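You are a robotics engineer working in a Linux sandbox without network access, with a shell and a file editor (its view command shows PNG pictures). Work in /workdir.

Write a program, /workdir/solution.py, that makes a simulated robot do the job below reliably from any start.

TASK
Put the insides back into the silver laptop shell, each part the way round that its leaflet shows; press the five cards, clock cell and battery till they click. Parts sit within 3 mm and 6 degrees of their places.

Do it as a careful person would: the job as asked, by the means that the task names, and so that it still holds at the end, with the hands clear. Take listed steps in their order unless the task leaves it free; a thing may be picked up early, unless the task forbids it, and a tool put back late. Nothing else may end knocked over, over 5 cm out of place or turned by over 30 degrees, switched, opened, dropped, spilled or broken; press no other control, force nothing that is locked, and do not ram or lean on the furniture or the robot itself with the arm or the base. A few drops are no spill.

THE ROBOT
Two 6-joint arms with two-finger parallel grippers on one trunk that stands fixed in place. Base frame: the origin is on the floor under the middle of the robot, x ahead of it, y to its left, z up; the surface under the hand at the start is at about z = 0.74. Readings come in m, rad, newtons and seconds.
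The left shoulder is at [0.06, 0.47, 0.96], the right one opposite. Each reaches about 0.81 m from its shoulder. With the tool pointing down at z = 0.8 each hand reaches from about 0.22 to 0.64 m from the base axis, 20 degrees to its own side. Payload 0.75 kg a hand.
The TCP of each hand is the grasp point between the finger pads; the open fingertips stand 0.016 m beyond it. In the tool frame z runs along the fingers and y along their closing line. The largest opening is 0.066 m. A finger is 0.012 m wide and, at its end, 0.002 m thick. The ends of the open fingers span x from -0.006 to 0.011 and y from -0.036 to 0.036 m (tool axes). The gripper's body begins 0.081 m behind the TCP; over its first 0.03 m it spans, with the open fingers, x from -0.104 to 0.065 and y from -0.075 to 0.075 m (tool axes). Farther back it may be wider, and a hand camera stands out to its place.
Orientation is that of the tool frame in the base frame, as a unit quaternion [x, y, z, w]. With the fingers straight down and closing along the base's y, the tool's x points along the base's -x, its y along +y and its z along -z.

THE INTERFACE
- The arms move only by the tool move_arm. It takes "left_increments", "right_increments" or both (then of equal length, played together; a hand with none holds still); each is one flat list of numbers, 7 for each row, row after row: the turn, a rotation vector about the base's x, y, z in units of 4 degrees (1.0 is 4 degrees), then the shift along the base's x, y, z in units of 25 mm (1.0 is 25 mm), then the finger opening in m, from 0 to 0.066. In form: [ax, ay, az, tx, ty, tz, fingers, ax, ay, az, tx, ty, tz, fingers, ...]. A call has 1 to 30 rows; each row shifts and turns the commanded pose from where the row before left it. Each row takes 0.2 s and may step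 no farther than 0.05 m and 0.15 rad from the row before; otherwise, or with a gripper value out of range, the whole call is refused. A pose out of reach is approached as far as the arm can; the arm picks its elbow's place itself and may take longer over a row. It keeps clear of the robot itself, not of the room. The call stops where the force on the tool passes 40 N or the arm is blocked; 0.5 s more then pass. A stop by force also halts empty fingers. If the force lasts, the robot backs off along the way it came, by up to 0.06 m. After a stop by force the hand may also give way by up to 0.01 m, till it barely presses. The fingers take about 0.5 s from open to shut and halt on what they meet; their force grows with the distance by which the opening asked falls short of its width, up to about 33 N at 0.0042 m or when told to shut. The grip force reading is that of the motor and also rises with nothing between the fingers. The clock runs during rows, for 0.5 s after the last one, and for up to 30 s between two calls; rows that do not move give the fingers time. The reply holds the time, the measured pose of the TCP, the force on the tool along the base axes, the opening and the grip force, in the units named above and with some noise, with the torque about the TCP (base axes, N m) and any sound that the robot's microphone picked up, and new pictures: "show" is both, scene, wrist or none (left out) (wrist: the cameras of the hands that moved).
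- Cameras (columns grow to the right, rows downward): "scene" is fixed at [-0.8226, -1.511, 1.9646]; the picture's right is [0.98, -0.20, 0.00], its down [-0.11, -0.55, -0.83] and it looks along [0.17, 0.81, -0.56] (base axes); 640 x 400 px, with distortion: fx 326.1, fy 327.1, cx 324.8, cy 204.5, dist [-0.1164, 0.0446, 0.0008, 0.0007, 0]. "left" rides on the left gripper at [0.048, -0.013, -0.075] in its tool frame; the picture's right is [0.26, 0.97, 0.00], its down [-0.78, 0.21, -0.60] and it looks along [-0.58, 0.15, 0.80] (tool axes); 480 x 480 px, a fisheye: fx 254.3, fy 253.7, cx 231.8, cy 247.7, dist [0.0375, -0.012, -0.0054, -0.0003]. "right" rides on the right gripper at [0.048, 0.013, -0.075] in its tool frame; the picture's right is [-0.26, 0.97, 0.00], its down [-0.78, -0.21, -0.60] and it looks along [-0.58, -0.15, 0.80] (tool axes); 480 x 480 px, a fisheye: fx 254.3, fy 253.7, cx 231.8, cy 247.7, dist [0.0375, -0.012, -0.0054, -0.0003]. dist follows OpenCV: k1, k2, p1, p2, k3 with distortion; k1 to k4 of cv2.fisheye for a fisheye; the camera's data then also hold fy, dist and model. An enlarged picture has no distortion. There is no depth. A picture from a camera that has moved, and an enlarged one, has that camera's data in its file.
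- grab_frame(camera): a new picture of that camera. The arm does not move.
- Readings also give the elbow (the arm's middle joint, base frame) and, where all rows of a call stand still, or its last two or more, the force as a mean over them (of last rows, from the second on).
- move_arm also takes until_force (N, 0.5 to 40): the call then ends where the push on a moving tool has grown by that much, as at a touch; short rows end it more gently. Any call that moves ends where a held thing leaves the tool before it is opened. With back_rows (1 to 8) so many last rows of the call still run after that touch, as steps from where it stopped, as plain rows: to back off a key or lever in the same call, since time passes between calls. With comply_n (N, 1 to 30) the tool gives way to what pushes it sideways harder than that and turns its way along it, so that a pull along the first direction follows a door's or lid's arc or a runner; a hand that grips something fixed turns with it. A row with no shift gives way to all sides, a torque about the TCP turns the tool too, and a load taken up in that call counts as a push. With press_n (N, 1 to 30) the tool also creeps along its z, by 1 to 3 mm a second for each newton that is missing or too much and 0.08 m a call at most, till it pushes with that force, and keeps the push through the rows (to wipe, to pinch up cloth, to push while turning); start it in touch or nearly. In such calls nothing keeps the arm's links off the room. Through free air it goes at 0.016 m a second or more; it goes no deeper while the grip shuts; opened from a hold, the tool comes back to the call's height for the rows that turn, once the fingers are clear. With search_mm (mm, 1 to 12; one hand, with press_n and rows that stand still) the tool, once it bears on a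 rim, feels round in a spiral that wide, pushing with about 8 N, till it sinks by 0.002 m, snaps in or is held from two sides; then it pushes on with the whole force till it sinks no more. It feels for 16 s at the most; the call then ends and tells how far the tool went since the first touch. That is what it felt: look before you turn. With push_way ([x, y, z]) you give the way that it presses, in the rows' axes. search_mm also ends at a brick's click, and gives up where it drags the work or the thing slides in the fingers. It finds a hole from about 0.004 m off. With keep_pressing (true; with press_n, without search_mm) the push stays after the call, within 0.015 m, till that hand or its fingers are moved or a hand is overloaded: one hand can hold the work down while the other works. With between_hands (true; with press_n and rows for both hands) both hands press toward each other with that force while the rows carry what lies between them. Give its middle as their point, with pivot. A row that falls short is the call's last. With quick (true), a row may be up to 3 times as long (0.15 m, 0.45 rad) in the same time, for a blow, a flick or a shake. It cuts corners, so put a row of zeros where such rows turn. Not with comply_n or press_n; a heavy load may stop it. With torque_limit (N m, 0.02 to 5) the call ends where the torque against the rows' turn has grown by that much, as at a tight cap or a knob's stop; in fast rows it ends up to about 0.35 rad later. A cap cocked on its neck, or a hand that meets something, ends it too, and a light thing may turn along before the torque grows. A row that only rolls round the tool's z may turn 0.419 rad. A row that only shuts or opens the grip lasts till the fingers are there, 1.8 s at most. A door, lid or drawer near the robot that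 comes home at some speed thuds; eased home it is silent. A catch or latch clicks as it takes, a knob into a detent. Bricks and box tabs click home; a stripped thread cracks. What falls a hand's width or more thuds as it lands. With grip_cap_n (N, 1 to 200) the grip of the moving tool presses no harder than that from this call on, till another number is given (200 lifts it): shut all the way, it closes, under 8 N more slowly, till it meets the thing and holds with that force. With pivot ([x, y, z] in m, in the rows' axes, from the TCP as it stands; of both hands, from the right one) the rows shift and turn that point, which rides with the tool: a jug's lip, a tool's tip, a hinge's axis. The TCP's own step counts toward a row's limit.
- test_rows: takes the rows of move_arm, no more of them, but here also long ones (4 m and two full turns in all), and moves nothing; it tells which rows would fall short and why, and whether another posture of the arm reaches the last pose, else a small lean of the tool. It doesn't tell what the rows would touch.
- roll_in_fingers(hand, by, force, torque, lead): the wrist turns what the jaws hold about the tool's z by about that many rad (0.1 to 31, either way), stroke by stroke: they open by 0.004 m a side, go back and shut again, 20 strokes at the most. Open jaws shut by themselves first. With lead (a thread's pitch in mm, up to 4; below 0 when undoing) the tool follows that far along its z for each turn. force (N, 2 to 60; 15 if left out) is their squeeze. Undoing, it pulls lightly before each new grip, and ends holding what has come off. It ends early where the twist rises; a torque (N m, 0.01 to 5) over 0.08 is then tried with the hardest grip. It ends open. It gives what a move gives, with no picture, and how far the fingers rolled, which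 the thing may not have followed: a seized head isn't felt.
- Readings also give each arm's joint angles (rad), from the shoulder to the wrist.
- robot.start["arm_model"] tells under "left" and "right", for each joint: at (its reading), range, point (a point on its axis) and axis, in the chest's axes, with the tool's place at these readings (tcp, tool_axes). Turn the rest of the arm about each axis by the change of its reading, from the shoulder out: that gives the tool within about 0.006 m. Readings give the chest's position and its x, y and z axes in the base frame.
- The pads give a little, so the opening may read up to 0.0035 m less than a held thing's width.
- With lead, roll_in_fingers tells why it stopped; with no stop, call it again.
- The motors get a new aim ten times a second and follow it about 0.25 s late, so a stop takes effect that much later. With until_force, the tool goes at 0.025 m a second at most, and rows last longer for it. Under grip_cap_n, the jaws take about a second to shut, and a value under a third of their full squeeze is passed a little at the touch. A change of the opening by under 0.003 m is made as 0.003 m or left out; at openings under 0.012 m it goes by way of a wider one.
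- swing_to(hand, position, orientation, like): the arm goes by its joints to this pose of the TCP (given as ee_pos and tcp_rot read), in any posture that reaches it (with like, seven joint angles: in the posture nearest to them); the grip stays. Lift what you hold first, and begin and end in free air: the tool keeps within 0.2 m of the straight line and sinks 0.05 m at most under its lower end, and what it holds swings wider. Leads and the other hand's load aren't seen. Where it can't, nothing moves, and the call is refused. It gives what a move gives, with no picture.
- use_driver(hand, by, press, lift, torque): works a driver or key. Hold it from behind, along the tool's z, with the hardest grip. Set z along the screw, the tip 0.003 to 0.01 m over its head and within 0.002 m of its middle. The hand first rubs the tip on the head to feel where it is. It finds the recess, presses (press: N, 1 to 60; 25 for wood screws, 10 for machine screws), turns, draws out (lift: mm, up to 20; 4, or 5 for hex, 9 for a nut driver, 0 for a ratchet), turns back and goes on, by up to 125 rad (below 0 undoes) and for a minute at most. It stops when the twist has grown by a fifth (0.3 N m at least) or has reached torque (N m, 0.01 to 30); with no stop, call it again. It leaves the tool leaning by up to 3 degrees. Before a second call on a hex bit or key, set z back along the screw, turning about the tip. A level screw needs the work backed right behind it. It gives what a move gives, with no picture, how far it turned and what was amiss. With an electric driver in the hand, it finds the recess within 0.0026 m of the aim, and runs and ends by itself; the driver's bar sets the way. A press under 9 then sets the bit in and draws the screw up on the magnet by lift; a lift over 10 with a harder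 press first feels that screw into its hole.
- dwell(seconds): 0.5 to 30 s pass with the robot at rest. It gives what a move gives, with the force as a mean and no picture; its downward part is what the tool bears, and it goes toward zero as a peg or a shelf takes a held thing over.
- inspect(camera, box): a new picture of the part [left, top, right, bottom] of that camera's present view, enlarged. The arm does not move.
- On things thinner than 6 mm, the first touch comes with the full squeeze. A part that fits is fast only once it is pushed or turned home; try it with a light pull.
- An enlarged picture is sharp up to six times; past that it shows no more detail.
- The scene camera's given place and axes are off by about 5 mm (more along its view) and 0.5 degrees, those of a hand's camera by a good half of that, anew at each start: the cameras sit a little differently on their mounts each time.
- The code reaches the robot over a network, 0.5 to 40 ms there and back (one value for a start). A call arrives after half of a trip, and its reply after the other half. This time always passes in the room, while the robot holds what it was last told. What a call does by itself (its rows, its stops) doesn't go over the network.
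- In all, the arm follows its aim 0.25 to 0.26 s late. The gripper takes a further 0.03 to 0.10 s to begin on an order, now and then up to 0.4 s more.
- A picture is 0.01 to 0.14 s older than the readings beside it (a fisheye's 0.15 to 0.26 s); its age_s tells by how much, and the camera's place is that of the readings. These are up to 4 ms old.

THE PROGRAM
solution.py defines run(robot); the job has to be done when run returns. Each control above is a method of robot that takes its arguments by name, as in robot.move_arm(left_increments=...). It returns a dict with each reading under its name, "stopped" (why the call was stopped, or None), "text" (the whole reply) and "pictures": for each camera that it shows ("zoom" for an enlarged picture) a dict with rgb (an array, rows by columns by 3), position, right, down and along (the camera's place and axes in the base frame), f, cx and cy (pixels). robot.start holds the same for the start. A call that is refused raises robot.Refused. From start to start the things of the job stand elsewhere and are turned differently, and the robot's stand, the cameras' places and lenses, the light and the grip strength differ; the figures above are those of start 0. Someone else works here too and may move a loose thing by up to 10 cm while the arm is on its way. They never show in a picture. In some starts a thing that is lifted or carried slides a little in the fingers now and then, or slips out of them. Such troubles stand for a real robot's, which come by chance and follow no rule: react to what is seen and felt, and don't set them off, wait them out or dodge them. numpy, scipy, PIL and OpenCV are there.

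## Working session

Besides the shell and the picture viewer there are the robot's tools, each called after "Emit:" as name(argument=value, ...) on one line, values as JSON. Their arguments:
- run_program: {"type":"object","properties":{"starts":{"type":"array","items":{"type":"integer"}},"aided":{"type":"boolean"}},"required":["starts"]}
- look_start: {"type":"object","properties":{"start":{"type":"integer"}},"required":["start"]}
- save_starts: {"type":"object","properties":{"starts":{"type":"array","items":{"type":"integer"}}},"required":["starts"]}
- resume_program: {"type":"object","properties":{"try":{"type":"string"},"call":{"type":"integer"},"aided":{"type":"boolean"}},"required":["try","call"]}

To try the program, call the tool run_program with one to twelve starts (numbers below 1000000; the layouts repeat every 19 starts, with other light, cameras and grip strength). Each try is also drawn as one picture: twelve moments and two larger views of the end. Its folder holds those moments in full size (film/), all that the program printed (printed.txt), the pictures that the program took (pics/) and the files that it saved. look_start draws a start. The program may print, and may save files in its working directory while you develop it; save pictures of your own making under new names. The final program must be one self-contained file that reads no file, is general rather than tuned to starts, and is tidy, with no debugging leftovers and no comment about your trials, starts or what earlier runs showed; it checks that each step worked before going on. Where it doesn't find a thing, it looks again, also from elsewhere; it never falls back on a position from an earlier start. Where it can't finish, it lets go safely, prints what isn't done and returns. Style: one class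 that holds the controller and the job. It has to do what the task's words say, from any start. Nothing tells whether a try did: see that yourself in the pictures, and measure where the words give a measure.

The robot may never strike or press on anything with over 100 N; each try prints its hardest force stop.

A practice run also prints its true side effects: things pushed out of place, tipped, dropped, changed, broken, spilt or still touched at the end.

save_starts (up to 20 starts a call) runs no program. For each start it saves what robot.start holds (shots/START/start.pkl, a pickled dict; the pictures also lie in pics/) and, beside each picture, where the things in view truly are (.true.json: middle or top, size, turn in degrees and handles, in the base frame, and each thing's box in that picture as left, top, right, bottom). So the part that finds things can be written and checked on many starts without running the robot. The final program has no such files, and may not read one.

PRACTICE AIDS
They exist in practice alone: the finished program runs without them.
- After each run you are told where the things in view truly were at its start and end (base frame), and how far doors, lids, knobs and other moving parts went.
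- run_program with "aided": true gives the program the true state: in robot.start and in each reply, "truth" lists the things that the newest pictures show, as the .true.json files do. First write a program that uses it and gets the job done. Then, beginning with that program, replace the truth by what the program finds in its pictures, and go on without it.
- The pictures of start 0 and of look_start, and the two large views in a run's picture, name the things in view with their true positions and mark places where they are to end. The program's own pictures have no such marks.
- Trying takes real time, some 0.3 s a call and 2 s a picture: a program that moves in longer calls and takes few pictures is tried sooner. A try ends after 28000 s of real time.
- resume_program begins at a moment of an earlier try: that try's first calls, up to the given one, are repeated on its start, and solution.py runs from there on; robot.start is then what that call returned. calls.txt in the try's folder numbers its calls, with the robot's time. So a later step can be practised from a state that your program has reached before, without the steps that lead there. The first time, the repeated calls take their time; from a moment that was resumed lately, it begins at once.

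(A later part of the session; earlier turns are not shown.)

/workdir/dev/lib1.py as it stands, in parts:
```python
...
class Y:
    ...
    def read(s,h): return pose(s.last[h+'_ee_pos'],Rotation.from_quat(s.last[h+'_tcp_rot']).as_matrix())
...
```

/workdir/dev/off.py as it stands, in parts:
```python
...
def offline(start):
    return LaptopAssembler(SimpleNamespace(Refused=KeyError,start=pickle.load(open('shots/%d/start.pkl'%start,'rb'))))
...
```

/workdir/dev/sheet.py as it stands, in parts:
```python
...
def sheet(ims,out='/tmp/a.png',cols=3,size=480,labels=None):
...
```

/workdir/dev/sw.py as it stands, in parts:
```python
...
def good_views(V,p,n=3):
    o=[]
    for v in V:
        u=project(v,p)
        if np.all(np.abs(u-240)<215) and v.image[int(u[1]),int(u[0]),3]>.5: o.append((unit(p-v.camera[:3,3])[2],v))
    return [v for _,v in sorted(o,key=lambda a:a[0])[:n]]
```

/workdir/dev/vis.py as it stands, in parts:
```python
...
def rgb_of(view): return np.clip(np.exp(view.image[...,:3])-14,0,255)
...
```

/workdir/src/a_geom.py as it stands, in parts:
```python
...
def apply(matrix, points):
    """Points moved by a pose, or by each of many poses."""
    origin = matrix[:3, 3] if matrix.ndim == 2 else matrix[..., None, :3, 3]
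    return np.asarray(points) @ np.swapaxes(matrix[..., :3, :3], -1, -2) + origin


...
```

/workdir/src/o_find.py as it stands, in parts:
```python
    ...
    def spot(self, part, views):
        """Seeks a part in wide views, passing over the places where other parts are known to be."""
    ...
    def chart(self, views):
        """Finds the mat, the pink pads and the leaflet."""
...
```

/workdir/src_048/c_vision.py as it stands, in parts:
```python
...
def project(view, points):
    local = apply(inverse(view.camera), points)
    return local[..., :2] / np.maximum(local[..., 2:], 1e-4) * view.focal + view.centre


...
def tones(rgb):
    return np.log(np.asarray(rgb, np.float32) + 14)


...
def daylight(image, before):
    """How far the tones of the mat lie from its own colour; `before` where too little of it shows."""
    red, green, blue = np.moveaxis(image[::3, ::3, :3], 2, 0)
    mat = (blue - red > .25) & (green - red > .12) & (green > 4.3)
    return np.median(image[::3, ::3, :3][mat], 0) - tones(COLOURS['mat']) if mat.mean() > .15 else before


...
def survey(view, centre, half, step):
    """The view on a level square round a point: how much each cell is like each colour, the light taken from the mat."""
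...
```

```bash
cd /workdir && cat src/q_handle.py src/z_job.py
```

```text
    # Taking parts and putting them down.

    def middle(self, part, place=None):
        return apply(part.pose if place is None else place, UP * part.solids[0].high)

    def span(self, part):
        return .03 + 2 * norm(corners(part.solids)[:, :2]).max()

    def examine(self, part, wish=None):
        """Takes a close look at a part where it is thought to be; gives the view if it is there."""
        views = self.masked([self.look(self.middle(part), self.span(part) + .08 * bool(part.lying), wish=wish)], part)
        found = self.recognise(part.kind, part.pose, views, .005, refit)
        if found.quality > .55:
            self.update(part, found.pose)
            return views[0]

    def update(self, thing, place):
        """Notes a new pose of a thing, and of the parts that it holds."""
        change = place @ inverse(thing.pose)
        for member in self.assembly(thing):
            member.pose = squared(change @ member.pose)

    def locate(self, part):
        """Finds a part: where it was last seen, else round about there, else anywhere on the table."""
        if part.pose is not None and (self.examine(part) or part.lying and self.examine(part, (60, 10))):
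            return
        if part.lying:
            self.flatten(part, part.lying.pose)
        if part.pose is not None and self.spot(part, [self.overview(*part.pose[:2, 3])]) and self.examine(part):
            return
        self.sweep()
        if part.pose is None or not self.examine(part):
            part.pose = None
            raise RuntimeError('it was not found')

    def pair_off(self, part):
        """Of two like parts that are both loose, gives each the place that is its own or, if they are alike, the nearer one."""
        twins = [other for other in self.parts if other.kind == part.kind and not other.placed and other.pose is not None]
        if len(twins) < 2:
            return
        if part.kind == 'hinge':
            swap = 0
            for wish in (0, 5), (70, 15), (-70, 15):
                for twin, sign in zip(twins, (1, -1)):
                    view = self.examine(twin, wish)
                    if view:
                        swap += sign * handedness(view, twin.pose)
                    else:
                        self.locate(twin)
                if abs(swap) > 4:
                    break
        else:
            first, second = ((twin.base.pose @ twin.home - twin.pose)[:2, 3] for twin in twins)
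            apart = (twins[0].pose - twins[1].pose)[:2, 3]
            swap = -apart @ (first - second + apart) * (part.kind == 'speaker')
        if swap > 0:
            twins[0].pose, twins[1].pose = twins[1].pose, twins[0].pose

    def follow_shell(self, point):
        """Measures the shell near a point; where it has moved far, finds it anew."""
        try:
            self.register(self.shell, self.look(point, .24))
        except RuntimeError:
            before = self.shell.pose
            view = self.look(before[:3, 3], .46)
            for _, x, y, yaw in search('shell', survey(view, view.point, .36, .003), 3):
                self.update(self.shell, flat(x, y, 0, wrap(2 * (yaw - yaw_of(before))) / 2) @ pose(UP * self.table, before[:3, :3]))
                with suppress(RuntimeError):
                    self.register(self.shell, view)
                    return
            self.update(self.shell, before)

    def register(self, base, view, without=None):
        """Measures the shell or the board, with all that it holds, afresh in a view; gives its pose as it appears there."""
        members, before = self.assembly(base, without), base.pose
        focus = before @ pose(apply(inverse(before), view.point) * (1, 1, 0))
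        solids = [solid for member in members for solid in moved(member.solids, inverse(focus) @ member.pose)
                  if solid.outline.min(0).max() < view.size and solid.outline.max(0).min() > -view.size]
        for error in (2 * MM, 8 * MM):
            found = fit(solids, focus, self.masked([view], *members), [error, error, .0015, .006, .006, 6 * error], 2 * error)
            if found.quality > .5 and found.count > 25:
                break
        else:
            raise RuntimeError('the %s is not where it was' % base.kind)
        change = inverse(focus) @ found.pose
        self.update(self.shell, focus @ flat(*change[:2, 3], 0, yaw_of(change)) @ inverse(focus) @ self.shell.pose)
        return found.pose @ inverse(focus) @ before

    def pinch(self, hand, part):
        self.play(hand, [], opening=0, wait=1, grip_cap_n=HANDLING[part.kind].squeeze)
        return self.reading[hand + '_finger_gap']

    def measure_hold(self, hand, error):
        """Looks how the held part lies in the fingers."""
        hold, tip = self.held[hand], self.tip(hand)
        view = self.snapshot(hand, self.middle(hold.part, tip @ hold.place), self.span(hold.part))
        found = refit(hold.part.solids, tip @ hold.place, [view], doubts(hold.part.kind, error, error, .08, .08), 2 * error)
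        if found.quality > .45:
            hold.place = inverse(tip) @ found.pose
        elif not hold.part.lying:
            raise RuntimeError('it is not in the fingers as it should be')

    def pick(self, part, leg):
        hand = leg.hand
        gaps = np.minimum(leg.width + MM * np.array([14, 10, 7, 5, 3.5]), WIDEST)
        rooms = clearance(apply(part.pose @ leg.tip, np.array([gripper(gap) for gap in gaps])) + UP * 2 * MM, self.things(part), 1.5 * MM)
        opening = max(gaps[rooms.argmax()], .012)
        depth = min(corners(part.solids)[:, 2].max() - leg.tip[2, 3], .014)
        self.travel(hand, shifted(part.pose @ leg.tip, UP * (depth + .014)), opening=opening, wait=3)
        view = self.snapshot(hand, self.middle(part), self.span(part))
        found = refit(part.solids, part.pose, self.masked([view], part), doubts(part.kind, .003, .002, .02, .04))
        if found.quality > .5:
            self.update(part, found.pose)
        elif not leg.rough:
            raise RuntimeError('it has moved')
        goal = part.pose @ leg.tip
        touch = self.hover(hand, shifted(goal, UP * max(depth + .003, .006)))
        stop = -2.5 * MM * (part.kind in CARDS and part.pose[2, 3] < self.table + PEDESTAL - 3 * MM)
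        height = self.lower(hand, goal, stop, depth if opening < leg.width + .006 else -2 * MM, touch)
        if not stop - MM < height < 2.5 * MM:
            self.hop(hand, goal, 3 * MM)
            self.lower(hand, goal, stop, -2 * MM, touch)
        gap = self.pinch(hand, part)
        if not max(.002, leg.width - (.025 if leg.rough else .008)) < gap < leg.width + .005:
            self.release(hand, opening)
            raise RuntimeError('the fingers missed it')
        place = inverse(self.tip(hand)) @ part.pose
        place[1, 3] = inverse(leg.tip)[1, 3]
        self.held[hand], part.placed = SimpleNamespace(part=part, place=place, width=min(leg.width, gap + .0035)), False

    def lose(self, hand):
        hold, self.held[hand] = self.held[hand], None
        place = self.tip(hand) @ hold.place
        hold.part.pose = flat(*place[:2, 3], self.surface(place[:3, 3], hold.part), yaw_of(place))
        raise RuntimeError('it slipped out of the fingers')

    def release(self, hand, opening=None):
        """Opens the fingers a little and draws them up."""
        hold, self.held[hand] = self.held[hand], None
        if hold:
            hold.part.pose = self.tip(hand) @ hold.place
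        self.play(hand, [], opening=opening or max(hold.width + .0035, .012), wait=2, grip_cap_n=200)
        tip = self.tip(hand)
        self.move(hand, shifted(tip, UP * .006), pace=.002)
        self.move(hand, self.raised(hand, self.tip(hand), tip[2, 3] + .03), pace=.01)

    def put_down(self, hand, place):
        self.travel(hand, shifted(place @ inverse(self.held[hand].place), UP * .012))
        self.lower(hand, place, -.01, 0, self.hover(hand, shifted(place @ inverse(self.held[hand].place), UP * .005)))
        self.release(hand)

    def insert(self, hand, home):
        """Brings the held part over its place, lines the two up by sight and feels it in."""
        hold = self.held[hand]
        part, handling = hold.part, HANDLING[hold.part.kind]
        target, part.clicks = part.base.pose @ home, self.clicks
        self.travel(hand, shifted(target @ inverse(hold.place), UP * .026), wait=3)
        self.measure_hold(hand, .002)
        view = self.snapshot(hand, target[:3, 3], max(self.span(part) + .04, .13))
        view = hide(view, [apply(self.tip(hand) @ hold.place, corners([solid])) for solid in part.solids])
        goal = self.register(part.base, view) @ home
        touch = self.hover(hand, shifted(goal @ inverse(hold.place), UP * (handling.rim + 4.5 * MM)))
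        height = top = self.lower(hand, goal, -.004, handling.rim, touch)
        depth, overhang = handling.rim - handling.drop, -apply(inverse(hold.place), gripper(hold.width))[:, 2].min()
        for count in range(1, 13):
            if height < max(handling.drop + .35 * depth, overhang + .9 * MM) or height < top - .7 * depth:
                break
            spot = nudged(goal, .3 * MM * np.sqrt(count) * np.array([np.cos(2.4 * count), np.sin(2.4 * count), 0, 0, 0, 0]))
            self.hop(hand, spot, 3.5 * MM)
            top, height = max(top, height), self.lower(hand, spot, -.004, height, touch)
        if part.lying:
            self.lay_down(hand)
        else:
            self.release(hand)

    def inspect(self, part):
        """Looks at a part and at what it sits on; tells whether it is in its place."""
        views, miss, play = [], inverse(part.base.pose @ part.home) @ part.pose, 1.25 if part.placed else 1
        seats = [flat(0, 0, 0, yaw * DEG) for yaw in EQUAL_TURNS.get(part.kind, [0])]
        seat = min(seats, key=lambda seat: abs(yaw_of(inverse(seat) @ miss)))
        for wish in None, (90, 20):
            view = self.look(self.middle(part), self.span(part) + .03, wish=wish)
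            local = self.register(part.base, view, part)
            views += self.masked([view], part)
            views[-1].camera = inverse(local @ part.home) @ view.camera
            fits = [method(part.solids, guess, views, doubts(part.kind, .003, .003, .08, .08), .005)
                    for method, guess in ((fit, seat), (refit, miss))]
            found = max(fits, key=lambda found: found.quality * found.count)
            miss = found.pose if found.quality > .5 else miss
            askew = abs(yaw_of(inverse(seat) @ miss)) * (part.kind != 'cell')
            height = apply(miss, level(part.solids[0], 0))[:, 2].max()
            part.placed = (found.quality > .5 and norm(miss[:2, 3]) < 2.2 * MM * play and askew < 4 * DEG * play
                           and height < (5.8 if part.kind == 'battery' else 3.2) * MM * play)
            if part.placed or found.quality > .75 and norm(miss[:2, 3]) > 4 * MM:
                break
        self.update(part, part.base.pose @ part.home @ (flat(*miss[:2, 3], 0, yaw_of(miss)) if part.placed else miss))
        return part.placed

    def make_room(self, part):
        """Puts aside the loose part that lies nearest to one that is hemmed in."""
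        point = part.pose[:3, 3]
        others = [other for other in self.parts if other is not part and not other.placed and other.kind in PINCHES
                  and other.pose is not None and norm(other.pose[:3, 3] - point) < .24]
        if not others:
            raise RuntimeError('there is no way to bring it to its place')
        other = min(others, key=lambda other: norm(other.pose[:3, 3] - point))
        self.locate(other)
        self.fetch(other, point)

    def fetch(self, part, away=None):
        """One leg of a part's way: takes it and puts it in its place or, failing that, somewhere better."""
        leg = self.plan(part, away)
        if not leg:
            if away is not None:
                raise RuntimeError('the %s is in its way' % part.kind)
            return self.make_room(part)
        self.pick(part, leg)
        hand, hold = leg.hand, self.held[leg.hand]
        if leg.towed:
            self.move(hand, *flat(0, 0, .004) @ self.tow_path(part, leg.relay) @ inverse(hold.place), pace=.008)
            return self.release(hand)
        self.move(hand, shifted(self.tip(hand), UP * .02), pace=.005)
        if not leg.rough:
            self.measure_hold(hand, .003)
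            options = ways(part.kind, [shifted(inverse(hold.place), UP * .9 * MM)], [hold.width], [0])
            leg = self.route(part, options, np.where(np.array(HANDS) == hand, 0, np.inf)[:, None], away)
        if not np.isfinite(leg.cost):
            self.put_down(hand, part.pose)
        elif leg.relay is not None:
            self.put_down(hand, leg.relay)
        else:
            self.insert(hand, leg.home)
            self.inspect(part)

    def press(self, part):
        """Presses a part down with the shut fingers, harder and harder, until it clicks."""
        options = [part.pose @ pose(UP * corners(part.solids)[:, 2].max(), tool_axes(heading * DEG, lean * DEG))
                   for heading in range(0, 360, 30) for lean in range(-18, 49, 6)]
        tips = np.array([shifted(tip, UP * abs(tip[2, 0]) * 5 * MM) for tip in options])
        free = clearance(apply(tips, gripper(0)), self.things(part)) > 2 * MM
        costs = np.array([self.strain(hand, tips) + 4 * tips[:, 2, 0] ** 2 + np.where(free, 0, np.inf) for hand in HANDS])
        if not np.isfinite(costs).any():
            raise RuntimeError('it cannot be reached to press it')
        hand, tip = HANDS[costs.argmin() // len(tips)], tips[costs.argmin() % len(tips)]
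        self.travel(hand, shifted(tip, UP * .02), opening=0, grip_cap_n=10)
        self.hover(hand, shifted(tip, UP * .003))
        for force in (8, 13, 19, 25, 30):
            stopped = self.send(hand, [self.aim[hand]] * 8, dict(press_n=force, push_way=[0, 0, -1]))
            part.clicked = self.clicks > part.clicks
            if stopped or part.clicked:
                break
        self.move(hand, shifted(self.tip(hand), UP * .02), pace=.005)
        if not part.clicked:
            raise RuntimeError('it did not click')

    # The job.

    def done(self, part):
        return part.placed and (part.clicked or part.kind not in CLICKING)

    def let_go(self):
        """Puts down whatever is held, where it was taken from, and lifts the hands."""
        for hand in HANDS:
            with suppress(*self.troubles):
                if self.held[hand]:
                    self.put_down(hand, self.held[hand].part.pose)
            with suppress(*self.troubles):
                if self.held[hand]:
                    self.release(hand)
                elif self.tip(hand)[2, 3] < self.table + .04:
                    self.withdraw(hand)

    def recover(self, part):
        """After a setback: frees the hands and looks how things stand."""
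        self.let_go()
        with suppress(*self.troubles):
            home = (part.base.pose @ part.home)[:3, 3]
            self.follow_shell((self.shell.pose[:3, 3] + 2 * home) / 3)
            if part.pose is not None and not part.lying and norm(part.pose[:2, 3] - home[:2]) < .008:
                self.inspect(part)

    def work_on(self, part):
        """Goes on with one part until it is done or has had too many setbacks."""
        setbacks = 0
        for _ in range(24 if part.kind in PLATES else 9):
            try:
                if part.placed and setbacks != 2:
                    self.press(part)
                else:
                    part.trouble = 'it would not go into its place'
                    self.pair_off(part)
                    self.locate(part)
                    (self.coax if part.kind in PLATES else self.fetch)(part)
            except self.troubles as trouble:
                part.trouble, setbacks = str(trouble), setbacks + 1
                self.recover(part)
            if self.done(part) or setbacks > 3 or part.pose is None:
                return

    def review(self):
        """Looks again at the parts that are neither latched nor covered."""
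        for part in self.parts:
            if part.placed and part.kind not in (*CLICKING, *sum(UNDER.values(), [])):
                part.trouble = 'it has not stayed in its place'
                with suppress(*self.troubles):
                    self.inspect(part)

    def assemble(self):
        self.calibrate()
        for _ in range(3):
            self.sweep()
            for part in self.parts:
                if not self.done(part) and all(other.placed for other in self.parts if other.kind in UNDER.get(part.kind, [])):
                    if part.kind == 'caddy':
                        self.sweep()
                    self.work_on(part)
            self.review()
            if all(map(self.done, self.parts)):
                break

    def run(self):
        try:
            self.assemble()
        except self.troubles as trouble:
            print('The work broke off: %s.' % trouble)
        self.let_go()
        for hand in HANDS:
            with suppress(*self.troubles):
                self.travel(hand, PARKED[hand], opening=WIDEST)
        for part in self.parts:
            if not self.done(part):
                print('Not done: the %s (%s).' % (part.kind, part.trouble))


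def run(robot):
    LaptopAssembler(robot).run()
```

```bash
cd /workdir && cat src/r_plates.py; cat dev/dbg.py dev/job.py dev/full1.py dev/mk.sh dev/sw.py dev/off.py dev/lg.sh
```

```text
    # The caddy and the drive.

    def easiest(self, part, paths, costs, gap, margin):
        """Out of some paths for the fingertips, the easiest that an arm can follow without touching other things."""
        totals = []
        for hand in HANDS:
            smooth = np.abs(np.diff(self.solve(hand, paths), axis=1)).max((1, 2)) < 1.2
            totals.append(np.where(smooth, self.strain(hand, paths).mean(1) + costs, np.inf))
        for index in np.argsort(totals, axis=None)[:np.isfinite(totals).sum()]:
            hand, choice = divmod(index, len(paths))
            if clearance(apply(paths[choice], gripper(gap)), self.things(part), margin).min() >= margin:
                return SimpleNamespace(hand=HANDS[hand], choice=choice, path=paths[choice], cost=totals[hand][choice], gap=gap)

    def floor_plan(self, part):
        """A function that tells how far points x + i y lie from other things, and one that tells how far from the mat's edge."""
        step, maps = .002, np.zeros((2, 900, 900), np.uint8)
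        for thing in self.things(part):
            for solid in thing.solids:
                cv2.fillConvexPoly(maps[0], np.int32(np.rint((apply(thing.pose, level(solid, 0))[:, :2] + (0, .9)) / step)), 1)
        cv2.fillConvexPoly(maps[1], np.int32((self.mat + (0, .9)) / step), 1)
        maps = [cv2.distanceTransform(mask, cv2.DIST_L2, 5) * step for mask in (1 - maps[0], maps[1])]
        return [lambda points, image=image: image[tuple(np.clip(np.rint(np.array([points.imag + .9, points.real]) / step), 0, 899).astype(int))]
                for image in maps]

    def berths(self, part):
        """Poses along the shell's rim where a plate can be tipped up, each with the easiest way to do that."""
        (length, _, _), (paths, costs), found = PLATES[part.kind], levers(part.kind, 15), []
        paths = np.concatenate([flat(-.006, 0, 0) @ paths[:, :1], paths], 1)
        for side, (out, along) in enumerate([(.185, .1225), (.1225, .185)] * 2):
            for across in np.arange(.004 - along, along - .004, .012):
                place, grip = (self.shell.pose @ flat(0, 0, 0, side * np.pi / 2) @ flat(-out - length / 2, y, 0)
                               for y in (across, np.clip(across, .028 - along, along - .028)))
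                if clearance(apply(place, footprint(part.solids))[None], self.things(part, self.shell))[0] > .004:
                    way = self.easiest(part, grip @ paths, costs, WIDEST, 1.5 * MM)
                    if way:
                        way.place, way.grip, way.cost = place, grip, way.cost + 4 * max(0, abs(across) + .06 - along) / .06
                        found.append(way)
        return found

    def pushing(self, part, side, places, heights):
        """The easiest way, if any, to push a plate toward a side, through poses that are turned to that side."""
        length, _, gap = halves(part.kind, side)
        rears = np.array([places[0] @ flat(-.005, 0, 0), *places]) @ flat(-length, 0, 0)
        for shut in (False, True)[:1 + (norm(rears[-1, :3, 3] - rears[0, :3, 3]) < .09)]:
            tips, costs = pushers(part.kind, heights, shut)
            way = self.easiest(part, rears @ tips[:, None], costs, 0 if shut else gap, .6 * MM)
            if way:
                way.places = places
                return way

    def next_push(self, part, berths):
        """The first of the fewest steady pushes that take a plate to a berth, from a search over places scattered on the mat."""
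        room, inland = self.floor_plan(part)
        outline = np.concatenate([np.linspace(a, b, 8, endpoint=False) for a, b in pairwise(
            np.array([(1, 1), (-1, 1), (-1, -1), (1, -1), (1, 1)]) * PLATES[part.kind][:2] / 2 @ (1, 1j))])
        known = np.array([(complex(*place[:2, 3]), yaw_of(place)) for place in (part.pose, *(berth.place for berth in berths))])
        random = np.random.default_rng(0).random((3, 90000))
        nodes = np.c_[.15 + .55 * random[0] + 1.4j * (random[1] - .5), 2 * np.pi * random[2]]
        edge = .3 * PLATES[part.kind][0]
        nodes = nodes[(room(nodes[:, :1] + np.exp(1j * nodes[:, 1:]) * outline).min(1) > .007) & (inland(nodes[:, 0]) > edge)]
        detour = np.abs(nodes[:, 0] - known[0, 0]) + np.abs(nodes[:, :1] - known[1:, 0]).min(1)
        nodes = np.vstack([known, nodes[np.argsort(detour * random[0, :len(nodes)] ** .3)[:2000]]])
        ends = np.array([berth.cost / 3 for berth in berths])
        remaining = np.r_[0, ends, 1 + (3 * np.abs(nodes[len(known):, :1] - known[1:, 0]) + ends).min(1)]

        tips = np.concatenate([pushers(part.kind, (4.5,), shut)[0] for shut in (False, True)])
        places = level_poses(nodes[:, 0], np.exp(1j * nodes[:, 1]), self.table)[:, None]
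        able = np.array([np.hstack([self.allowed(hand, places @ flat(0, 0, 0, side * np.pi / 2) @ flat(-halves(part.kind, side)[0], 0, 0) @ tips)
                                    for hand in HANDS]) for side in range(4)])
        queue, firsts, waiting = [(0, 0, 0, 0)], [None] * len(nodes), np.ones(len(nodes), bool)
        while queue:
            _, cost, here, before = heappop(queue)
            if not waiting[here]:
                continue
            way, angle = twist(nodes[before], nodes[here])
            side, across, _ = thrust(part.kind, way, angle)
            positions, headings = glide(nodes[before], way, angle, np.linspace(0, 1, int(abs(way) / .012) + 2))
            push = here and self.pushing(part, side, level_poses(positions, headings * 1j ** side, self.table) @ flat(0, across, 0), (4.5, 7))
            if push is None:
                continue
            firsts[here], waiting[here] = firsts[before] or push, False
            if 0 < here < len(known):
                return firsts[here]
            way, angle = twist(nodes[here], nodes)
            side, across, slip = thrust(part.kind, way, angle)
            totals = cost + 1 + 3 * np.abs(way) + .5 * slip ** 2
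            near = np.flatnonzero((slip < 1) & (np.abs(way) < .2) & waiting)
            near = near[(able[side[near], here] & able[side[near], near]).any(1)]
            positions, headings = glide(nodes[here], way[near], angle[near], np.linspace(0, 1, 11))
            rooms = room(positions[..., None] + headings[..., None] * outline).min(2)
            free = ((rooms >= np.minimum(np.linspace(rooms[:, 0], rooms[:, -1], 11).T - .002, .005)).all(1) & (rooms[:, 1:-2] > 0).all(1)
                    & (inland(positions) >= np.minimum(inland(positions[:, :1]), .9 * edge)).all(1))
            for index in near[free]:
                heappush(queue, (totals[index] + remaining[index], totals[index], index, here))

    def shove(self, part, way):
        hand, first, places = way.hand, way.path[0], way.places
        self.travel(hand, shifted(first, UP * .025), opening=way.gap, grip_cap_n=200)
        touch = self.hover(hand, shifted(first, UP * .012))
        if self.lower(hand, first, 0, -1, touch) > 3 * MM:
            self.withdraw(hand)
            raise RuntimeError('the fingers met something beside it')
        self.move(hand, *way.path[1:], pace=.007, push=.7 * places[len(places) // 2, :3, 0], free=False)
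        self.withdraw(hand, -.004 * places[-1, :3, 0])
        self.update(part, places[-1] @ inverse(places[0]) @ part.pose)

    def withdraw(self, hand, back=(0, 0, 0)):
        tip = shifted(self.tip(hand), back)
        self.move(hand, shifted(tip, UP * .004), self.raised(hand, tip, tip[2, 3] + .03), pace=.006)

    def stand_up(self, part, berth):
        """Presses a plate against the shell with one finger's pad and tips it up on to its foot."""
        hand, ahead = berth.hand, berth.place[:3, 0]
        path = berth.grip @ levers(part.kind, 2)[0][berth.choice]
        offset = (part.pose - berth.place)[:3, 3] * (1, 1, 0)
        path = flat(*(offset - ahead * (offset @ ahead))) @ path
        first = shifted(path[0], ahead * (offset @ ahead - .006))
        self.travel(hand, shifted(first, UP * .025), opening=WIDEST, grip_cap_n=200)
        self.lower(hand, first, 0, -1, self.hover(hand, shifted(first, UP * .012)))
        self.move(hand, path[0], pace=.003, push=2 * ahead, free=False, wait=2)
        miss = (self.tip(hand) - path[0])[:3, 3]
        if abs(miss @ ahead) > .007:
            self.withdraw(hand, -.004 * ahead)
            raise RuntimeError('it does not lie against the shell')
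        angles = np.radians(np.arange(2, 91, 2))[:, None]
        along, onward = ahead * np.cos(angles) - UP * np.sin(angles), ahead * np.sin(angles) + UP * np.cos(angles)
        push = along * np.interp(angles, np.radians([0, 60, 80, 90]), [3.5, 6, 5, 2]) + onward * np.cos(angles)
        self.play(hand, [self.solve(hand, shifted(tip, miss * (1, 1, 0))) for tip in path[1:]], push=push, free=False, wait=2)
        self.move(hand, shifted(self.tip(hand), UP * .012), pace=.002)
        self.withdraw(hand)
        kind, lying = part.kind, flat(*offset) @ berth.place
        part.lying = SimpleNamespace(kind=kind, solids=part.solids, home=part.home, pose=lying)
        part.kind = 'upright ' + kind
        part.solids = SHAPES[part.kind]
        part.home = part.home @ flat(-SHORT[kind], 0, 0) @ tipped(kind, SLANT) @ upright(kind)
        part.pose = shifted(lying, -ahead * (offset @ ahead + PLATES[kind][2])) @ tipped(kind, np.pi / 2) @ upright(kind)
        before = self.shell.pose
        self.follow_shell(part.pose[:3, 3] + .1 * ahead)
        part.pose = self.shell.pose @ inverse(before) @ part.pose

    def flatten(self, part, place):
        vars(part).update(vars(part.lying), pose=place, lying=None)

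    def lay_down(self, hand):
        """With a plate's foot on the ground, lets its other end down on the lower finger and draws that out from under it."""
        hold, tip, gap = self.held[hand], self.tip(hand), .05
        part, kind = hold.part, hold.part.lying.kind
        place = tip @ hold.place @ inverse(upright(kind)) @ inverse(tipped(kind, SLANT))
        place = flat(*place[:2, 3], self.table + .004, yaw_of(place)) @ flat(min(SHORT[kind], .006), 0, 0)
        paths, costs = [], []
        for side, lean, last in product(SIDES, (0, 15, -15, 30), np.arange(2, 22, 1.5)):
            axes = turn([0, SLANT - np.pi / 2, 0]) @ tool_axes(side * np.pi / 2, lean * DEG)
            under = turn([0, SLANT, 0]) @ (.013, 0, gap / 2)
            way = [pose(apply(tipped(kind, angle), (-PLATES[kind][0] / 2, 0, 0)) + under, axes) for angle in np.radians(np.linspace(26, last, 5))]
            paths.append(place @ np.array(way + [shifted(way[-1], (-out, 0, 0)) for out in (.008, .016, .024)]))
            costs.append(last / 3 + 4 * norm(turn_vector(paths[-1][0, :3, :3] @ tip[:3, :3].T)))
        costs = np.where(np.isfinite(self.strain(hand, np.array(paths)).sum(1)), costs, np.inf)
        room = [cost if np.isinf(cost) else cost + 5e3 * (.0015 - clearance(apply(path, gripper(gap)), self.things(), .0015).min())
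                for cost, path in zip(costs, paths)]
        self.held[hand] = None
        self.flatten(part, place)
        self.play(hand, [], opening=gap, wait=3, grip_cap_n=200)
        self.move(hand, *paths[np.argmin(room)], pace=.004)
        self.withdraw(hand)

    def nudge(self, part):
        """Pushes a plate that lies on or near its place toward it, from the side where it stands out most."""
        home, best = part.base.pose @ part.home, []
        for side in range(4):
            frame, (length, width, _) = flat(0, 0, 0, side * np.pi / 2), halves(part.kind, side)
            rear = apply(inverse(home @ frame) @ part.pose @ frame, [(-length, -width, 0), (-length, width, 0)])
            out, across, height = -length - rear[:, 0].min(), rear[:, 1].mean(), max(0, rear[:, 2].mean())
            best.append((min(out, .003) + height / 2, side, home @ frame @ [flat(x, across, height) for x in np.linspace(-out, .002, 5)]))
        way = self.pushing(part, *max(best)[1:], (3, 4, 5, 6, 7, 8))
        if not way:
            raise RuntimeError('the fingers have no room to push it home')
        self.shove(part, way)

    def coax(self, part):
        """One step for a plate that lies flat."""
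        if np.all(np.abs(apply(inverse(self.shell.pose), part.pose[:3, 3])[:2]) < (.185, .1225)):
            self.nudge(part)
            self.inspect(part)
            return
        berths = self.berths(part)
        for berth in berths:
            miss = inverse(berth.place) @ part.pose
            if miss[0, 3] > -.015 and abs(miss[1, 3]) < .007 and abs(yaw_of(miss)) < 6 * DEG:
                return self.stand_up(part, berth)
        way = berths and self.next_push(part, berths)
        return self.shove(part, way) if way else self.make_room(part)

import pickle,time,os,sys,traceback
np.set_printoptions(precision=1,suppress=True,linewidth=220)
LOG=open('log.txt','w');VIEWS=[];NC=[0];VERB=[0];LOC=[0];LIMIT=[2100,700];LAST=[0]
def log(*a): print(NC[0],*a,file=LOG,flush=True)
def pack(v):
    d=dict(vars(v));d.pop('plan',0);d['image']=(np.clip(np.exp(v.image[...,:3])-14+.5,0,255).astype(np.uint8),v.image[...,3]>.5);return d
class Spy:
    def __init__(s,r): s.r=r;s.start=r.start;s.Refused=r.Refused;s.truth=[]
    def __getattr__(s,k):
        def f(**kw):
            if NC[0]>LIMIT[0] or time.process_time()>LIMIT[1]: print('WATCHDOG');raise KeyboardInterrupt
            NC[0]+=1;o=getattr(s.r,k)(**kw);s.truth=o.get('truth') or s.truth
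            if o.get('stopped'): log('   STOPPED',o['stopped'])
            for l in o['text'].split('\n'):
                if l.strip() and not l.startswith(('clock','left_','right_','chest ','left joints','right joints','stopped','stops so')) and k not in('inspect','grab_frame'): log('   TEXT',l[:300])
            return o
        return f
def d6(d): return '[%.1f %.1f %.1f | %.1f %.1f %.1f]'%(*d[:3]*1e3,*d[3:]/DEG)
_fit=fit;QUIET=[0]
def fit(solids,guess,views,doubt,error=4*MM):
    f=LAST[0]=_fit(solids,guess,views,doubt,error)
    if not QUIET[0]:
        k=([k for k,s in SHAPES.items() if len(s)==len(solids) and s[0].high==solids[0].high and np.allclose(np.ptp(s[0].outline,axis=0),np.ptp(solids[0].outline,axis=0))]+['?'])[0]
        log('     fit',k,'q%.2f n%d'%(f.quality,f.count),d6(difference(inverse(guess)@f.pose,np.eye(4))),'z%.1f'%(f.pose[2,3]*1e3-740))
        pickle.dump((NC[0],k,[pack(v) for v in views],solids,guess,f.pose,doubt,error),open('fit%04d_%d.pkl'%(NC[0],len(VIEWS)),'wb'));VIEWS.append(0)
    return f
def trace(a,name,show=None,quiet=False):
    f=getattr(a,name)
    def g(*x,**k):
        log(' >',name,*[getattr(v,'kind',v) for v in x if isinstance(v,str) or hasattr(v,'kind')]) if not show else 0
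        QUIET[0]+=quiet
        try: r=f(*x,**k)
        except RuntimeError as e: log('  SETBACK in',name,e);raise
        finally: QUIET[0]-=quiet
        if show and show(r,*x): log('  ',name,show(r,*x))
        return r
    setattr(a,name,g)
def save(a,tag):
    pickle.dump(({k:v for k,v in vars(a).items() if k not in('robot','reading','troubles') and not callable(v)},NC[0]),open('state%04d.pkl'%NC[0],'wb'));log('STATE',tag,'t=%.0f cpu=%.0f'%(a.reading['clock'],time.process_time()))
def begin(robot,state=None):
    spy=Spy(robot)
    if state:
        d,n=pickle.load(open('/workdir/runs/'+state,'rb'));NC[0]=n
        a=LaptopAssembler(SimpleNamespace(Refused=robot.Refused,start=pickle.load(open('/workdir/shots/0/start.pkl','rb'))));vars(a).update(d);a.robot=spy;a.reading=robot.start
    else: a=LaptopAssembler(spy)
    for p in a.parts: p.solids=SHAPES[p.kind]
    for n in('calibrate','sweep','spot'): trace(a,n,quiet=True)
    for n in('pick','insert','put_down','stand_up','lay_down','nudge','review','follow_shell'): trace(a,n)
    ch=a.chart
    a.chart=lambda V:(pickle.dump(([pack(v) for v in V],NC[0],a.shell.pose,spy.truth),open('V%04d.pkl'%NC[0],'wb')),ch(V))
    lo=a.locate
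    def locate(p):
        save(a,p.kind);QUIET[0]+=p.kind not in('hinge','upright caddy','upright drive')
        try: lo(p)
        except RuntimeError as e: log('  SETBACK in locate',e);raise
        finally: QUIET[0]=0
        log('  at',d6(difference(p.pose,flat(0,0,.74))),*[(t['centre'],t['yaw'],t['tilt']) for t in spy.truth if p.kind.split()[-1] in t['name']])
    a.locate=locate
    trace(a,'shove',lambda r,p,w:'%s %.1f to %s'%(w.hand,norm((w.places[-1]-w.places[0])[:3,3])*1e3,d6(difference(p.pose,flat(0,0,.74)))))
    trace(a,'make_room')
    lg=a.let_go
    a.let_go=lambda:(log('LETGO',traceback.format_exc().strip().split('\n')[-1][:200]),lg())
    trace(a,'route',lambda r,p,*x:'%s c%.1f %s w%.0f tip%s lean%.0f %s'%(p.kind,r.cost,r.hand,r.width*1e3,r.tip[:3,3]*1e3,np.degrees(np.arcsin(r.tip[2,0])),'' if r.relay is None else 'RELAY %s %s'%(d6(difference(r.relay,flat(0,0,.74))),'TOW' if r.towed else 'ROUGH' if r.rough else '')))
    trace(a,'pinch',lambda r,h,p:'gap %.1f F %.1f'%(r*1e3,a.reading[h+'_finger_force']))
    trace(a,'lower',lambda r,h,g,*x:'h %.1f miss %s bear %.1f/%.1f'%(r*1e3,a.steering(h,g)[0]*1e3,a.bearing(h),x[-1]))
    st=a.steering;last=[0]
    def steering(h,g):
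        r=st(h,g)
        if VERB[0] and last[0]!=NC[0]: last[0]=NC[0];log('       .',r[0]*1e3,'%.1f'%a.bearing(h))
        return r
    a.steering=steering
    trace(a,'hop',lambda r,h,g,*x:'miss %s'%(a.steering(h,g)[0]*1e3))
    trace(a,'press',lambda r,p:'%s %s'%(p.kind,p.clicked))
    trace(a,'inspect',lambda r,p:'%s %s %s'%(p.kind,r,d6(difference(LAST[0].pose,np.eye(4)))+d6(difference(inverse(p.base.pose@p.home)@p.pose,np.eye(4)))))
    trace(a,'register',lambda r,*x:LOC.__setitem__(0,r) or '')
    return a
def report(a):
    save(a,'end');print('t=%.0f'%a.reading['clock'],'NOT DONE:',[(p.kind,p.trouble) for p in a.parts if not a.done(p)])
def job(a,parts):
    for p in parts:
        if p.kind=='caddy' and FRESH[0]: a.sweep()
        if not a.done(p): a.work_on(p)
    report(a)
FRESH=[1]
def run(robot):
    a=begin(robot)
    try: a.run()
    except KeyboardInterrupt: pass
    report(a)
cd /workdir; cat src/[a-z]_*.py "$@" > solution.py; python3 -m py_compile solution.py && wc -l solution.py
exec(open('dev/vis.py').read())
def loadV(r):
    V,n,shell,truth=pickle.load(open(r+'/V.pkl','rb'));out=[]
    for d in V:
        rgb,m=d['image'];out.append(SimpleNamespace(**{**d,'image':np.dstack([tones(rgb),m.astype(np.float32)])}))
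    l=0
    for v in out: l=v.light=daylight(v.image,l)
    return out,n,shell,truth
RUNS=['runs/032_start%d'%s for s in (0,1,2,4,5,6,7,8)]
NAMES={'shell':'shell','board':'main board','blower':'blower','caddy':'caddy','drive':'drive','reader':'reader','port':'port board','jack':'jack','speaker':'speaker','hinge':'hinge','pipe':'heat pipe','chip':'core chip','battery':'battery','memory':'memory','storage':'storage','modem':'modem','radio':'radio','cell':'cell'}
def mosaic(V,step=.001):
    X,Y=np.meshgrid(np.arange(.85,.12,-step),np.arange(.8,-.72,-step),indexing='ij');P=np.dstack([X,Y,0*X+.748]);best=np.full(X.shape,-9.);out=np.zeros(X.shape+(3,),np.uint8)
    for v in V:
        im=sample(v.image,project(v,P));r=unit(P-v.camera[:3,3]);s=np.where(im[...,3]>.99,-r[...,2],-10);m=s>best;best[m]=s[m];out[m]=np.clip(np.exp(im[m][:,:3])-14,0,255)
    return out
REST={'chip':.0145,'memory':.0135,'storage':.0135,'modem':.0135,'radio':.0135,'cell':.0135}
def good_views(V,p,n=3):
    o=[]
    for v in V:
        u=project(v,p)
        if np.all(np.abs(u-240)<215) and v.image[int(u[1]),int(u[0]),3]>.5: o.append((unit(p-v.camera[:3,3])[2],v))
    return [v for _,v in sorted(o,key=lambda a:a[0])[:n]]
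exec(open('dev/sw.py').read())
exec(''.join(open(f).read() for f in sorted(glob.glob('src/[m-z]_*.py'))))
def offline(start):
    return LaptopAssembler(SimpleNamespace(Refused=KeyError,start=pickle.load(open('shots/%d/start.pkl'%start,'rb'))))
def draw(a,im,step=.001):
    px=lambda p:np.int32(np.c_[.8-p[:,1],.85-p[:,0]]/step)
    for t in a.things():
        for s in t.solids[:1] if t.kind in('leaflet','shell','board') else t.solids: cv2.polylines(im,[px(apply(t.pose,level(s,s.high)))],True,(255,0,255))
    cv2.polylines(im,[px(a.mat[:,0])],True,(255,255,0));return im
# condensed log
grep -v -e '  fit ' -e '   lower' -e '   hop' -e ' > pick' -e ' > insert' -e '> spot' -e pinch -e STATE -e follow_shell -e 'put_down' -e 'heard: snap' -e 'SETBACK' "/workdir/runs/$1/log.txt" | grep -v -P 'route \S+ c[0-4]\.\d .*lean\S+ $' | awk '{k=$0; sub(/^[0-9]+/,"",k); gsub(/[0-9]/,"",k); if(k!=l || $0!~/TEXT/) print; l=k}' | cut -c1-${2:-130}
```

```bash
cd /workdir && cat dev/vis.py dev/t35.py dev/sf.py; ls runs/054_start*; cat runs/054_start17/printed.txt | head -40; ls shots; df -h /workdir | tail -1; du -sh runs
```

```text
import sys,pickle,ast,time,glob;sys.path.insert(0,'/workdir/dev')
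from sheet import sheet
for f in('a_geom','b_models','c_vision'): exec(open('/workdir/src/%s.py'%f).read())
np.set_printoptions(precision=2,suppress=True,linewidth=200)
def loadD(): return sum([pickle.load(open('/workdir/runs/%s/D.pkl'%r,'rb')) for r in('028_start3','030_start3')],[])
def rgb_of(view): return np.clip(np.exp(view.image[...,:3])-14,0,255)
def overlay(view,items,zoom=1.,gamma=.7,crop=False,raw=False):
    im=(255*(rgb_of(view)/255)**gamma*(.6+.4*view.image[...,3:])).astype(np.uint8);off=np.zeros(2)
    if crop:
        uv=project(view,apply(items[0][1],corners(items[0][0])));c=(uv.max(0)+uv.min(0))/2;w=min(np.ptp(uv,axis=0).max()*.6,240);off=np.clip(c-w,0,480-2*w).astype(int);im=im[off[1]:off[1]+int(2*w),off[0]:off[0]+int(2*w)];zoom*=480/len(im)
    im=cv2.resize(im,None,fx=zoom,fy=zoom,interpolation=cv2.INTER_CUBIC)
    for solids,P in items*(not raw):
        step=max(.2*MM,1.26*abs(apply(inverse(P),view.camera[:3,3])[2])/view.focal);m=match_edges(solids,P,view,step,6)
        if not m: continue
        s,p=pick_peaks(m.scores,np.zeros(len(m.scores)),1.);ok=(p>.55)&(abs(s)<1.8)
        for u,o in zip((project(view,apply(P,m.points))-off+.5)*zoom-.5,ok): cv2.circle(im,tuple(np.rint(u*8).astype(int)),7,(0,255,0) if o else (255,0,0),-1,cv2.LINE_AA,3)
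    return im
class Source:
    def __init__(s,name):
        s.text=open('/workdir/src/b_models.py').read();t=ast.parse(s.text);d=[n for n in t.body if isinstance(n,ast.Assign) and getattr(n.targets[0],'id','')=='SHAPES'][0].value
        node=d.values[[k.value for k in d.keys].index(name)];s.spans=[];s.v=[]
        class T(ast.NodeTransformer):
            def visit_UnaryOp(_,n):
                return _.num(n,-n.operand.value) if isinstance(n.operand,ast.Constant) else _.generic_visit(n)
            def visit_Constant(_,n): return _.num(n,n.value) if not isinstance(n.value,str) else n
            def num(_,n,v):
                s.spans.append((n.lineno,n.col_offset,n.end_col_offset));s.v.append(v);return ast.parse('V[%d]'%(len(s.v)-1),mode='eval').body
        s.code=compile(ast.fix_missing_locations(ast.Expression(T().visit(node))),'m','eval');s.v=np.array(s.v,float)
        s.ctx=[s.text.split('\n')[l-1][max(0,a-14):a]+'['+s.text.split('\n')[l-1][a:b]+']' for l,a,b in s.spans]
    def make(s,v): return eval(s.code,{**globals(),'V':v})
def refine(name,views,poses,shared=False,sigma=1.,pose_doubt=None,tie=None):
    """one linear step; poses per view (or shared); prints suggested numbers"""
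    S=Source(name);solids=S.make(S.v);n=len(S.v)
    def pts(v):
        so=S.make(v);rings=[level(b,b.high if up else b.low) for a,b in zip(solids,so) for up in([True] if a.high==a.low else [True,False])]
        return np.vstack(rings),np.vstack([np.roll(r,-1,0) for r in rings])
    A0,B0=pts(S.v);dA=[];dB=[]
    for k in range(n):
        A,B=pts(S.v+np.eye(n)[k]*1e-3);dA.append((A-A0)*1e3);dB.append((B-B0)*1e3)
    dA=np.array(dA);dB=np.array(dB);R=[];Sc=[];st=[]
    for i,(v,P) in enumerate(zip(views,poses)):
        step=max(.2*MM,1.26*abs(apply(inverse(P),v.camera[:3,3])[2])/v.focal);m=match_edges(solids,P,v,step,10)
        if not m: continue
        J=np.einsum('knc,nc->nk',dA[:,m.edge]*(1-m.share[:,None])+dB[:,m.edge]*m.share[:,None],m.rows[:,:3])
        Z=np.zeros((len(J),6*len(views)+6));Z[:,6*i:6*i+6]=m.rows;Z[:,-6:]=m.rows;R.append(np.c_[J,Z]);Sc.append(m.scores)
    R=np.vstack(R);Sc=np.vstack(Sc);pd=np.array(pose_doubt if pose_doubt is not None else [.004]*3+[.02]*3)
    W=np.diag(np.r_[np.ones(n)/sigma**2,np.tile(1/pd**2,len(views)),1/np.array([.005,.005,.0003,.003,.003,.05])**2]);x=np.zeros(R.shape[1])
    for sp in(8,6,4,3,2,2,1.5,1.5,1.2):
        s,p=pick_peaks(Sc,R@x,sp);w=np.clip(2*p-.7,0,1)/(1+((s-R@x)/sp)**2)**2/6
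        H=R.T*w@R+W;x=np.linalg.solve(H,R.T*w@s)
    sd=np.sqrt(np.diag(np.linalg.inv(H)))[:n]
    return S,x[:n],sd,[P@nudged(np.eye(4),x[n+6*i:n+6*i+6]+x[-6:]) for i,P in enumerate(poses)]
def suggest(S,dx,sd):
    L=S.text.split('\n');ls=sorted({l for l,_,_ in S.spans})
    for (l,a,b),v,d,e in sorted(zip(S.spans,S.v,dx,sd),reverse=True):
        if abs(d)>.12: L[l-1]=L[l-1][:a]+'%g→%.1f%s'%(v,v+d,'?' if e>.4 else '')+L[l-1][b:]
    for l in ls: print(L[l-1].strip())
def colours(solids,views,poses):
    C={}
    for v,P in zip(views,poses):
        eye=apply(inverse(P),v.camera[:3,3]);c=cast(eye,corners(solids));o=c.min(0);st=max(np.ptp(c,axis=0).max()/500,.0002);f=paint(solids,eye,o,np.ptp(c,axis=0),st)
        ok=cv2.erode(f,np.ones((3,3)))==cv2.dilate(f,np.ones((3,3)));g=np.dstack(np.meshgrid(np.arange(f.shape[1]),np.arange(f.shape[0]))+(0*f,))*st+np.r_[o,0]
        im=sample(v.image,project(v,apply(P,g)));ok&=im[...,3]>.99
        for k in np.unique(f[ok]):
            if k: C.setdefault((solids[(k-1)//2].colour,'top' if k%2 else 'side'),[]).append(np.median(np.exp(im[ok&(f==k)][:,:3])-14,0))
    for k,c in sorted(C.items()): print('  ',k,np.median(c,0).astype(int),np.percentile(np.mean(c,1),[5,95]).astype(int),end=';')
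    print()
def run(robot):
    a=begin(robot);a.calibrate();a.sweep();save(a,'end');print('missing',[p.kind for p in a.parts if p.pose is None],'cpu %.0f'%time.process_time())
    chip,cell=[[p for p in a.parts if p.kind==k][0] for k in('chip','cell')]
    if chip.pose is not None and cell.pose is not None: print('cell rel chip',(inverse(chip.pose)@cell.pose)[:3,3]*1e3)
exec(open('dev/sw.py').read())
def unpack(d): rgb,m=d['image'];return SimpleNamespace(**{**d,'image':np.dstack([tones(rgb),m.astype(np.float32)])})
def loadfit(r,n):
    n,_,j=str(n).partition('.');fs=sorted(glob.glob('%s/fit%04d_*.pkl'%(r,int(n))),key=lambda f:int(f.split('_')[-1][:-4]))
    N,k,V,solids,guess,P,doubt,error=pickle.load(open(fs[int(j or 0)],'rb'));return SimpleNamespace(kind=k,views=[unpack(v) for v in V],solids=solids,guess=guess,pose=P,doubt=doubt,error=error)
def lastrun(s=None): return sorted(glob.glob('runs/*_start%s'%(s or '*')))[-1]
if __name__=='__main__':
    r=sys.argv[1] if '/' in sys.argv[1] else lastrun(sys.argv[1].strip('-'));ims=[];lb=[]
    for n in sys.argv[2:]:
        f=loadfit(r,n.strip('cr'))
        for v in f.views: ims.append(overlay(v,[(f.solids,f.pose)],crop='c' in n,raw='r' in n));lb.append(n+f.kind)
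    sheet(ims,cols=min(4,len(ims)),size=400 if len(ims)>3 else 480,labels=lb)
runs/054_start13:
V0081.pkl
calls.txt
film
film.png
log.txt
pics
printed.txt
solution.py
state0081.pkl

runs/054_start14:
V0080.pkl
calls.txt
film
film.png
log.txt
pics
printed.txt
solution.py
state0080.pkl

runs/054_start15:
V0081.pkl
log.txt
pics
printed.txt
solution.py

runs/054_start16:
V0081.pkl
log.txt
pics
printed.txt
solution.py

runs/054_start17:
V0081.pkl
calls.txt
film
film.png
log.txt
pics
printed.txt
solution.py
state0081.pkl

runs/054_start18:
V0080.pkl
calls.txt
film
film.png
log.txt
pics
printed.txt
solution.py

runs/054_start19:
V0081.pkl
calls.txt
film
film.png
log.txt
pics
printed.txt
solution.py
state0081.pkl

runs/054_start2:
V0080.pkl
log.txt
pics
printed.txt
solution.py

runs/054_start4:
V0081.pkl
log.txt
pics
printed.txt
solution.py

runs/054_start6:
V0081.pkl
log.txt
pics
printed.txt
solution.py
missing [] cpu 93
cell rel chip [-166.8  -11.4   -3.5]
0
1
10
11
12
13
14
15
16
17
18
2
3
4
5
6
7
8
9
/dev/vda        252G   12G   71G  14% /
9.3G	runs
```

```bash
cd /workdir && cat > dev/ce.py <<'EOF'
exec(open('dev/off.py').read())
def loadS(r):
    f=sorted(glob.glob(r+'/V*.pkl'))[0]
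    V,n,shell,truth=pickle.load(open(f,'rb'));out=[]
    for d in V:
        rgb,m=d['image'];out.append(SimpleNamespace(**{**d,'image':np.dstack([tones(rgb),m.astype(np.float32)])}))
    l=0
    for v in out: l=v.light=daylight(v.image,l)
    return out,n,shell,truth
SETS=sorted({f.rsplit('/',1)[0] for f in glob.glob('runs/*/V*.pkl')})
def setup(r):
    V,n,shell,truth=loadS(r);a=offline(int(r.split('start')[1])%19);a.shell.pose=shell;a.table=shell[2,3]
    for v in V: v.plan=survey(v,v.point,.19,.001)
    a.chart(V);return a,V
EOF
cat > /tmp/c1.py <<'EOF'
exec(open('dev/ce.py').read())
print(SETS)
ims=[];lb=[];R={}
for r in SETS:
    if int(r[5:8]) not in (32,34,53,54,45,46,47,48): continue
    try: a,V=setup(r)
    except Exception as e: print(r,e);continue
    chip=a.parts[3];a.spot(chip,V)
    if chip.pose is None: print(r,'nochip');continue
    p=apply(chip.pose,(-.092,.070,.003));R[r]=p
    v=good_views(V,p)[0];u=project(v,p).astype(int)
    im=cv2.getRectSubPix(rgb_of(v).astype(np.uint8),(70,70),tuple(map(float,u)));ims.append(cv2.resize(im,(280,280),interpolation=cv2.INTER_CUBIC));lb.append(r[5:])
    print(r,(p*1e3).round(),flush=True)
pickle.dump(R,open('/tmp/cells.pkl','wb'))
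sheet(ims,cols=7,size=220,labels=lb)
EOF
time python3 /tmp/c1.py
```

```text
['runs/031_start3', 'runs/032_start0', 'runs/032_start1', 'runs/032_start2', 'runs/032_start4', 'runs/032_start5', 'runs/032_start6', 'runs/032_start7', 'runs/032_start8', 'runs/054_start13', 'runs/054_start14', 'runs/054_start15', 'runs/054_start16', 'runs/054_start17', 'runs/054_start18', 'runs/054_start19', 'runs/054_start2', 'runs/054_start4', 'runs/054_start6']
runs/032_start0 [ 574. -354.  753.]
runs/032_start1 [ 475. -301.  756.]
runs/032_start2 [ 496. -390.  757.]
runs/032_start4 [ 457. -309.  757.]
runs/032_start5 [ 467. -385.  760.]
runs/032_start6 [ 503. -438.  757.]
runs/032_start7 [ 438. -336.  758.]
runs/032_start8 [ 438. -402.  756.]
runs/054_start13 [ 434. -315.  757.]
runs/054_start14 [ 436. -394.  757.]
runs/054_start15 [ 429. -294.  754.]
runs/054_start16 [ 424. -307.  756.]
runs/054_start17 [ 441. -319.  756.]
runs/054_start18 [ 497. -396.  756.]
runs/054_start19 [ 575. -351.  758.]
runs/054_start2 [ 493. -392.  759.]
runs/054_start4 [ 455. -308.  757.]
runs/054_start6 [ 502. -437.  758.]
real	1m23.534s
user	1m28.335s
sys	0m0.836s
```

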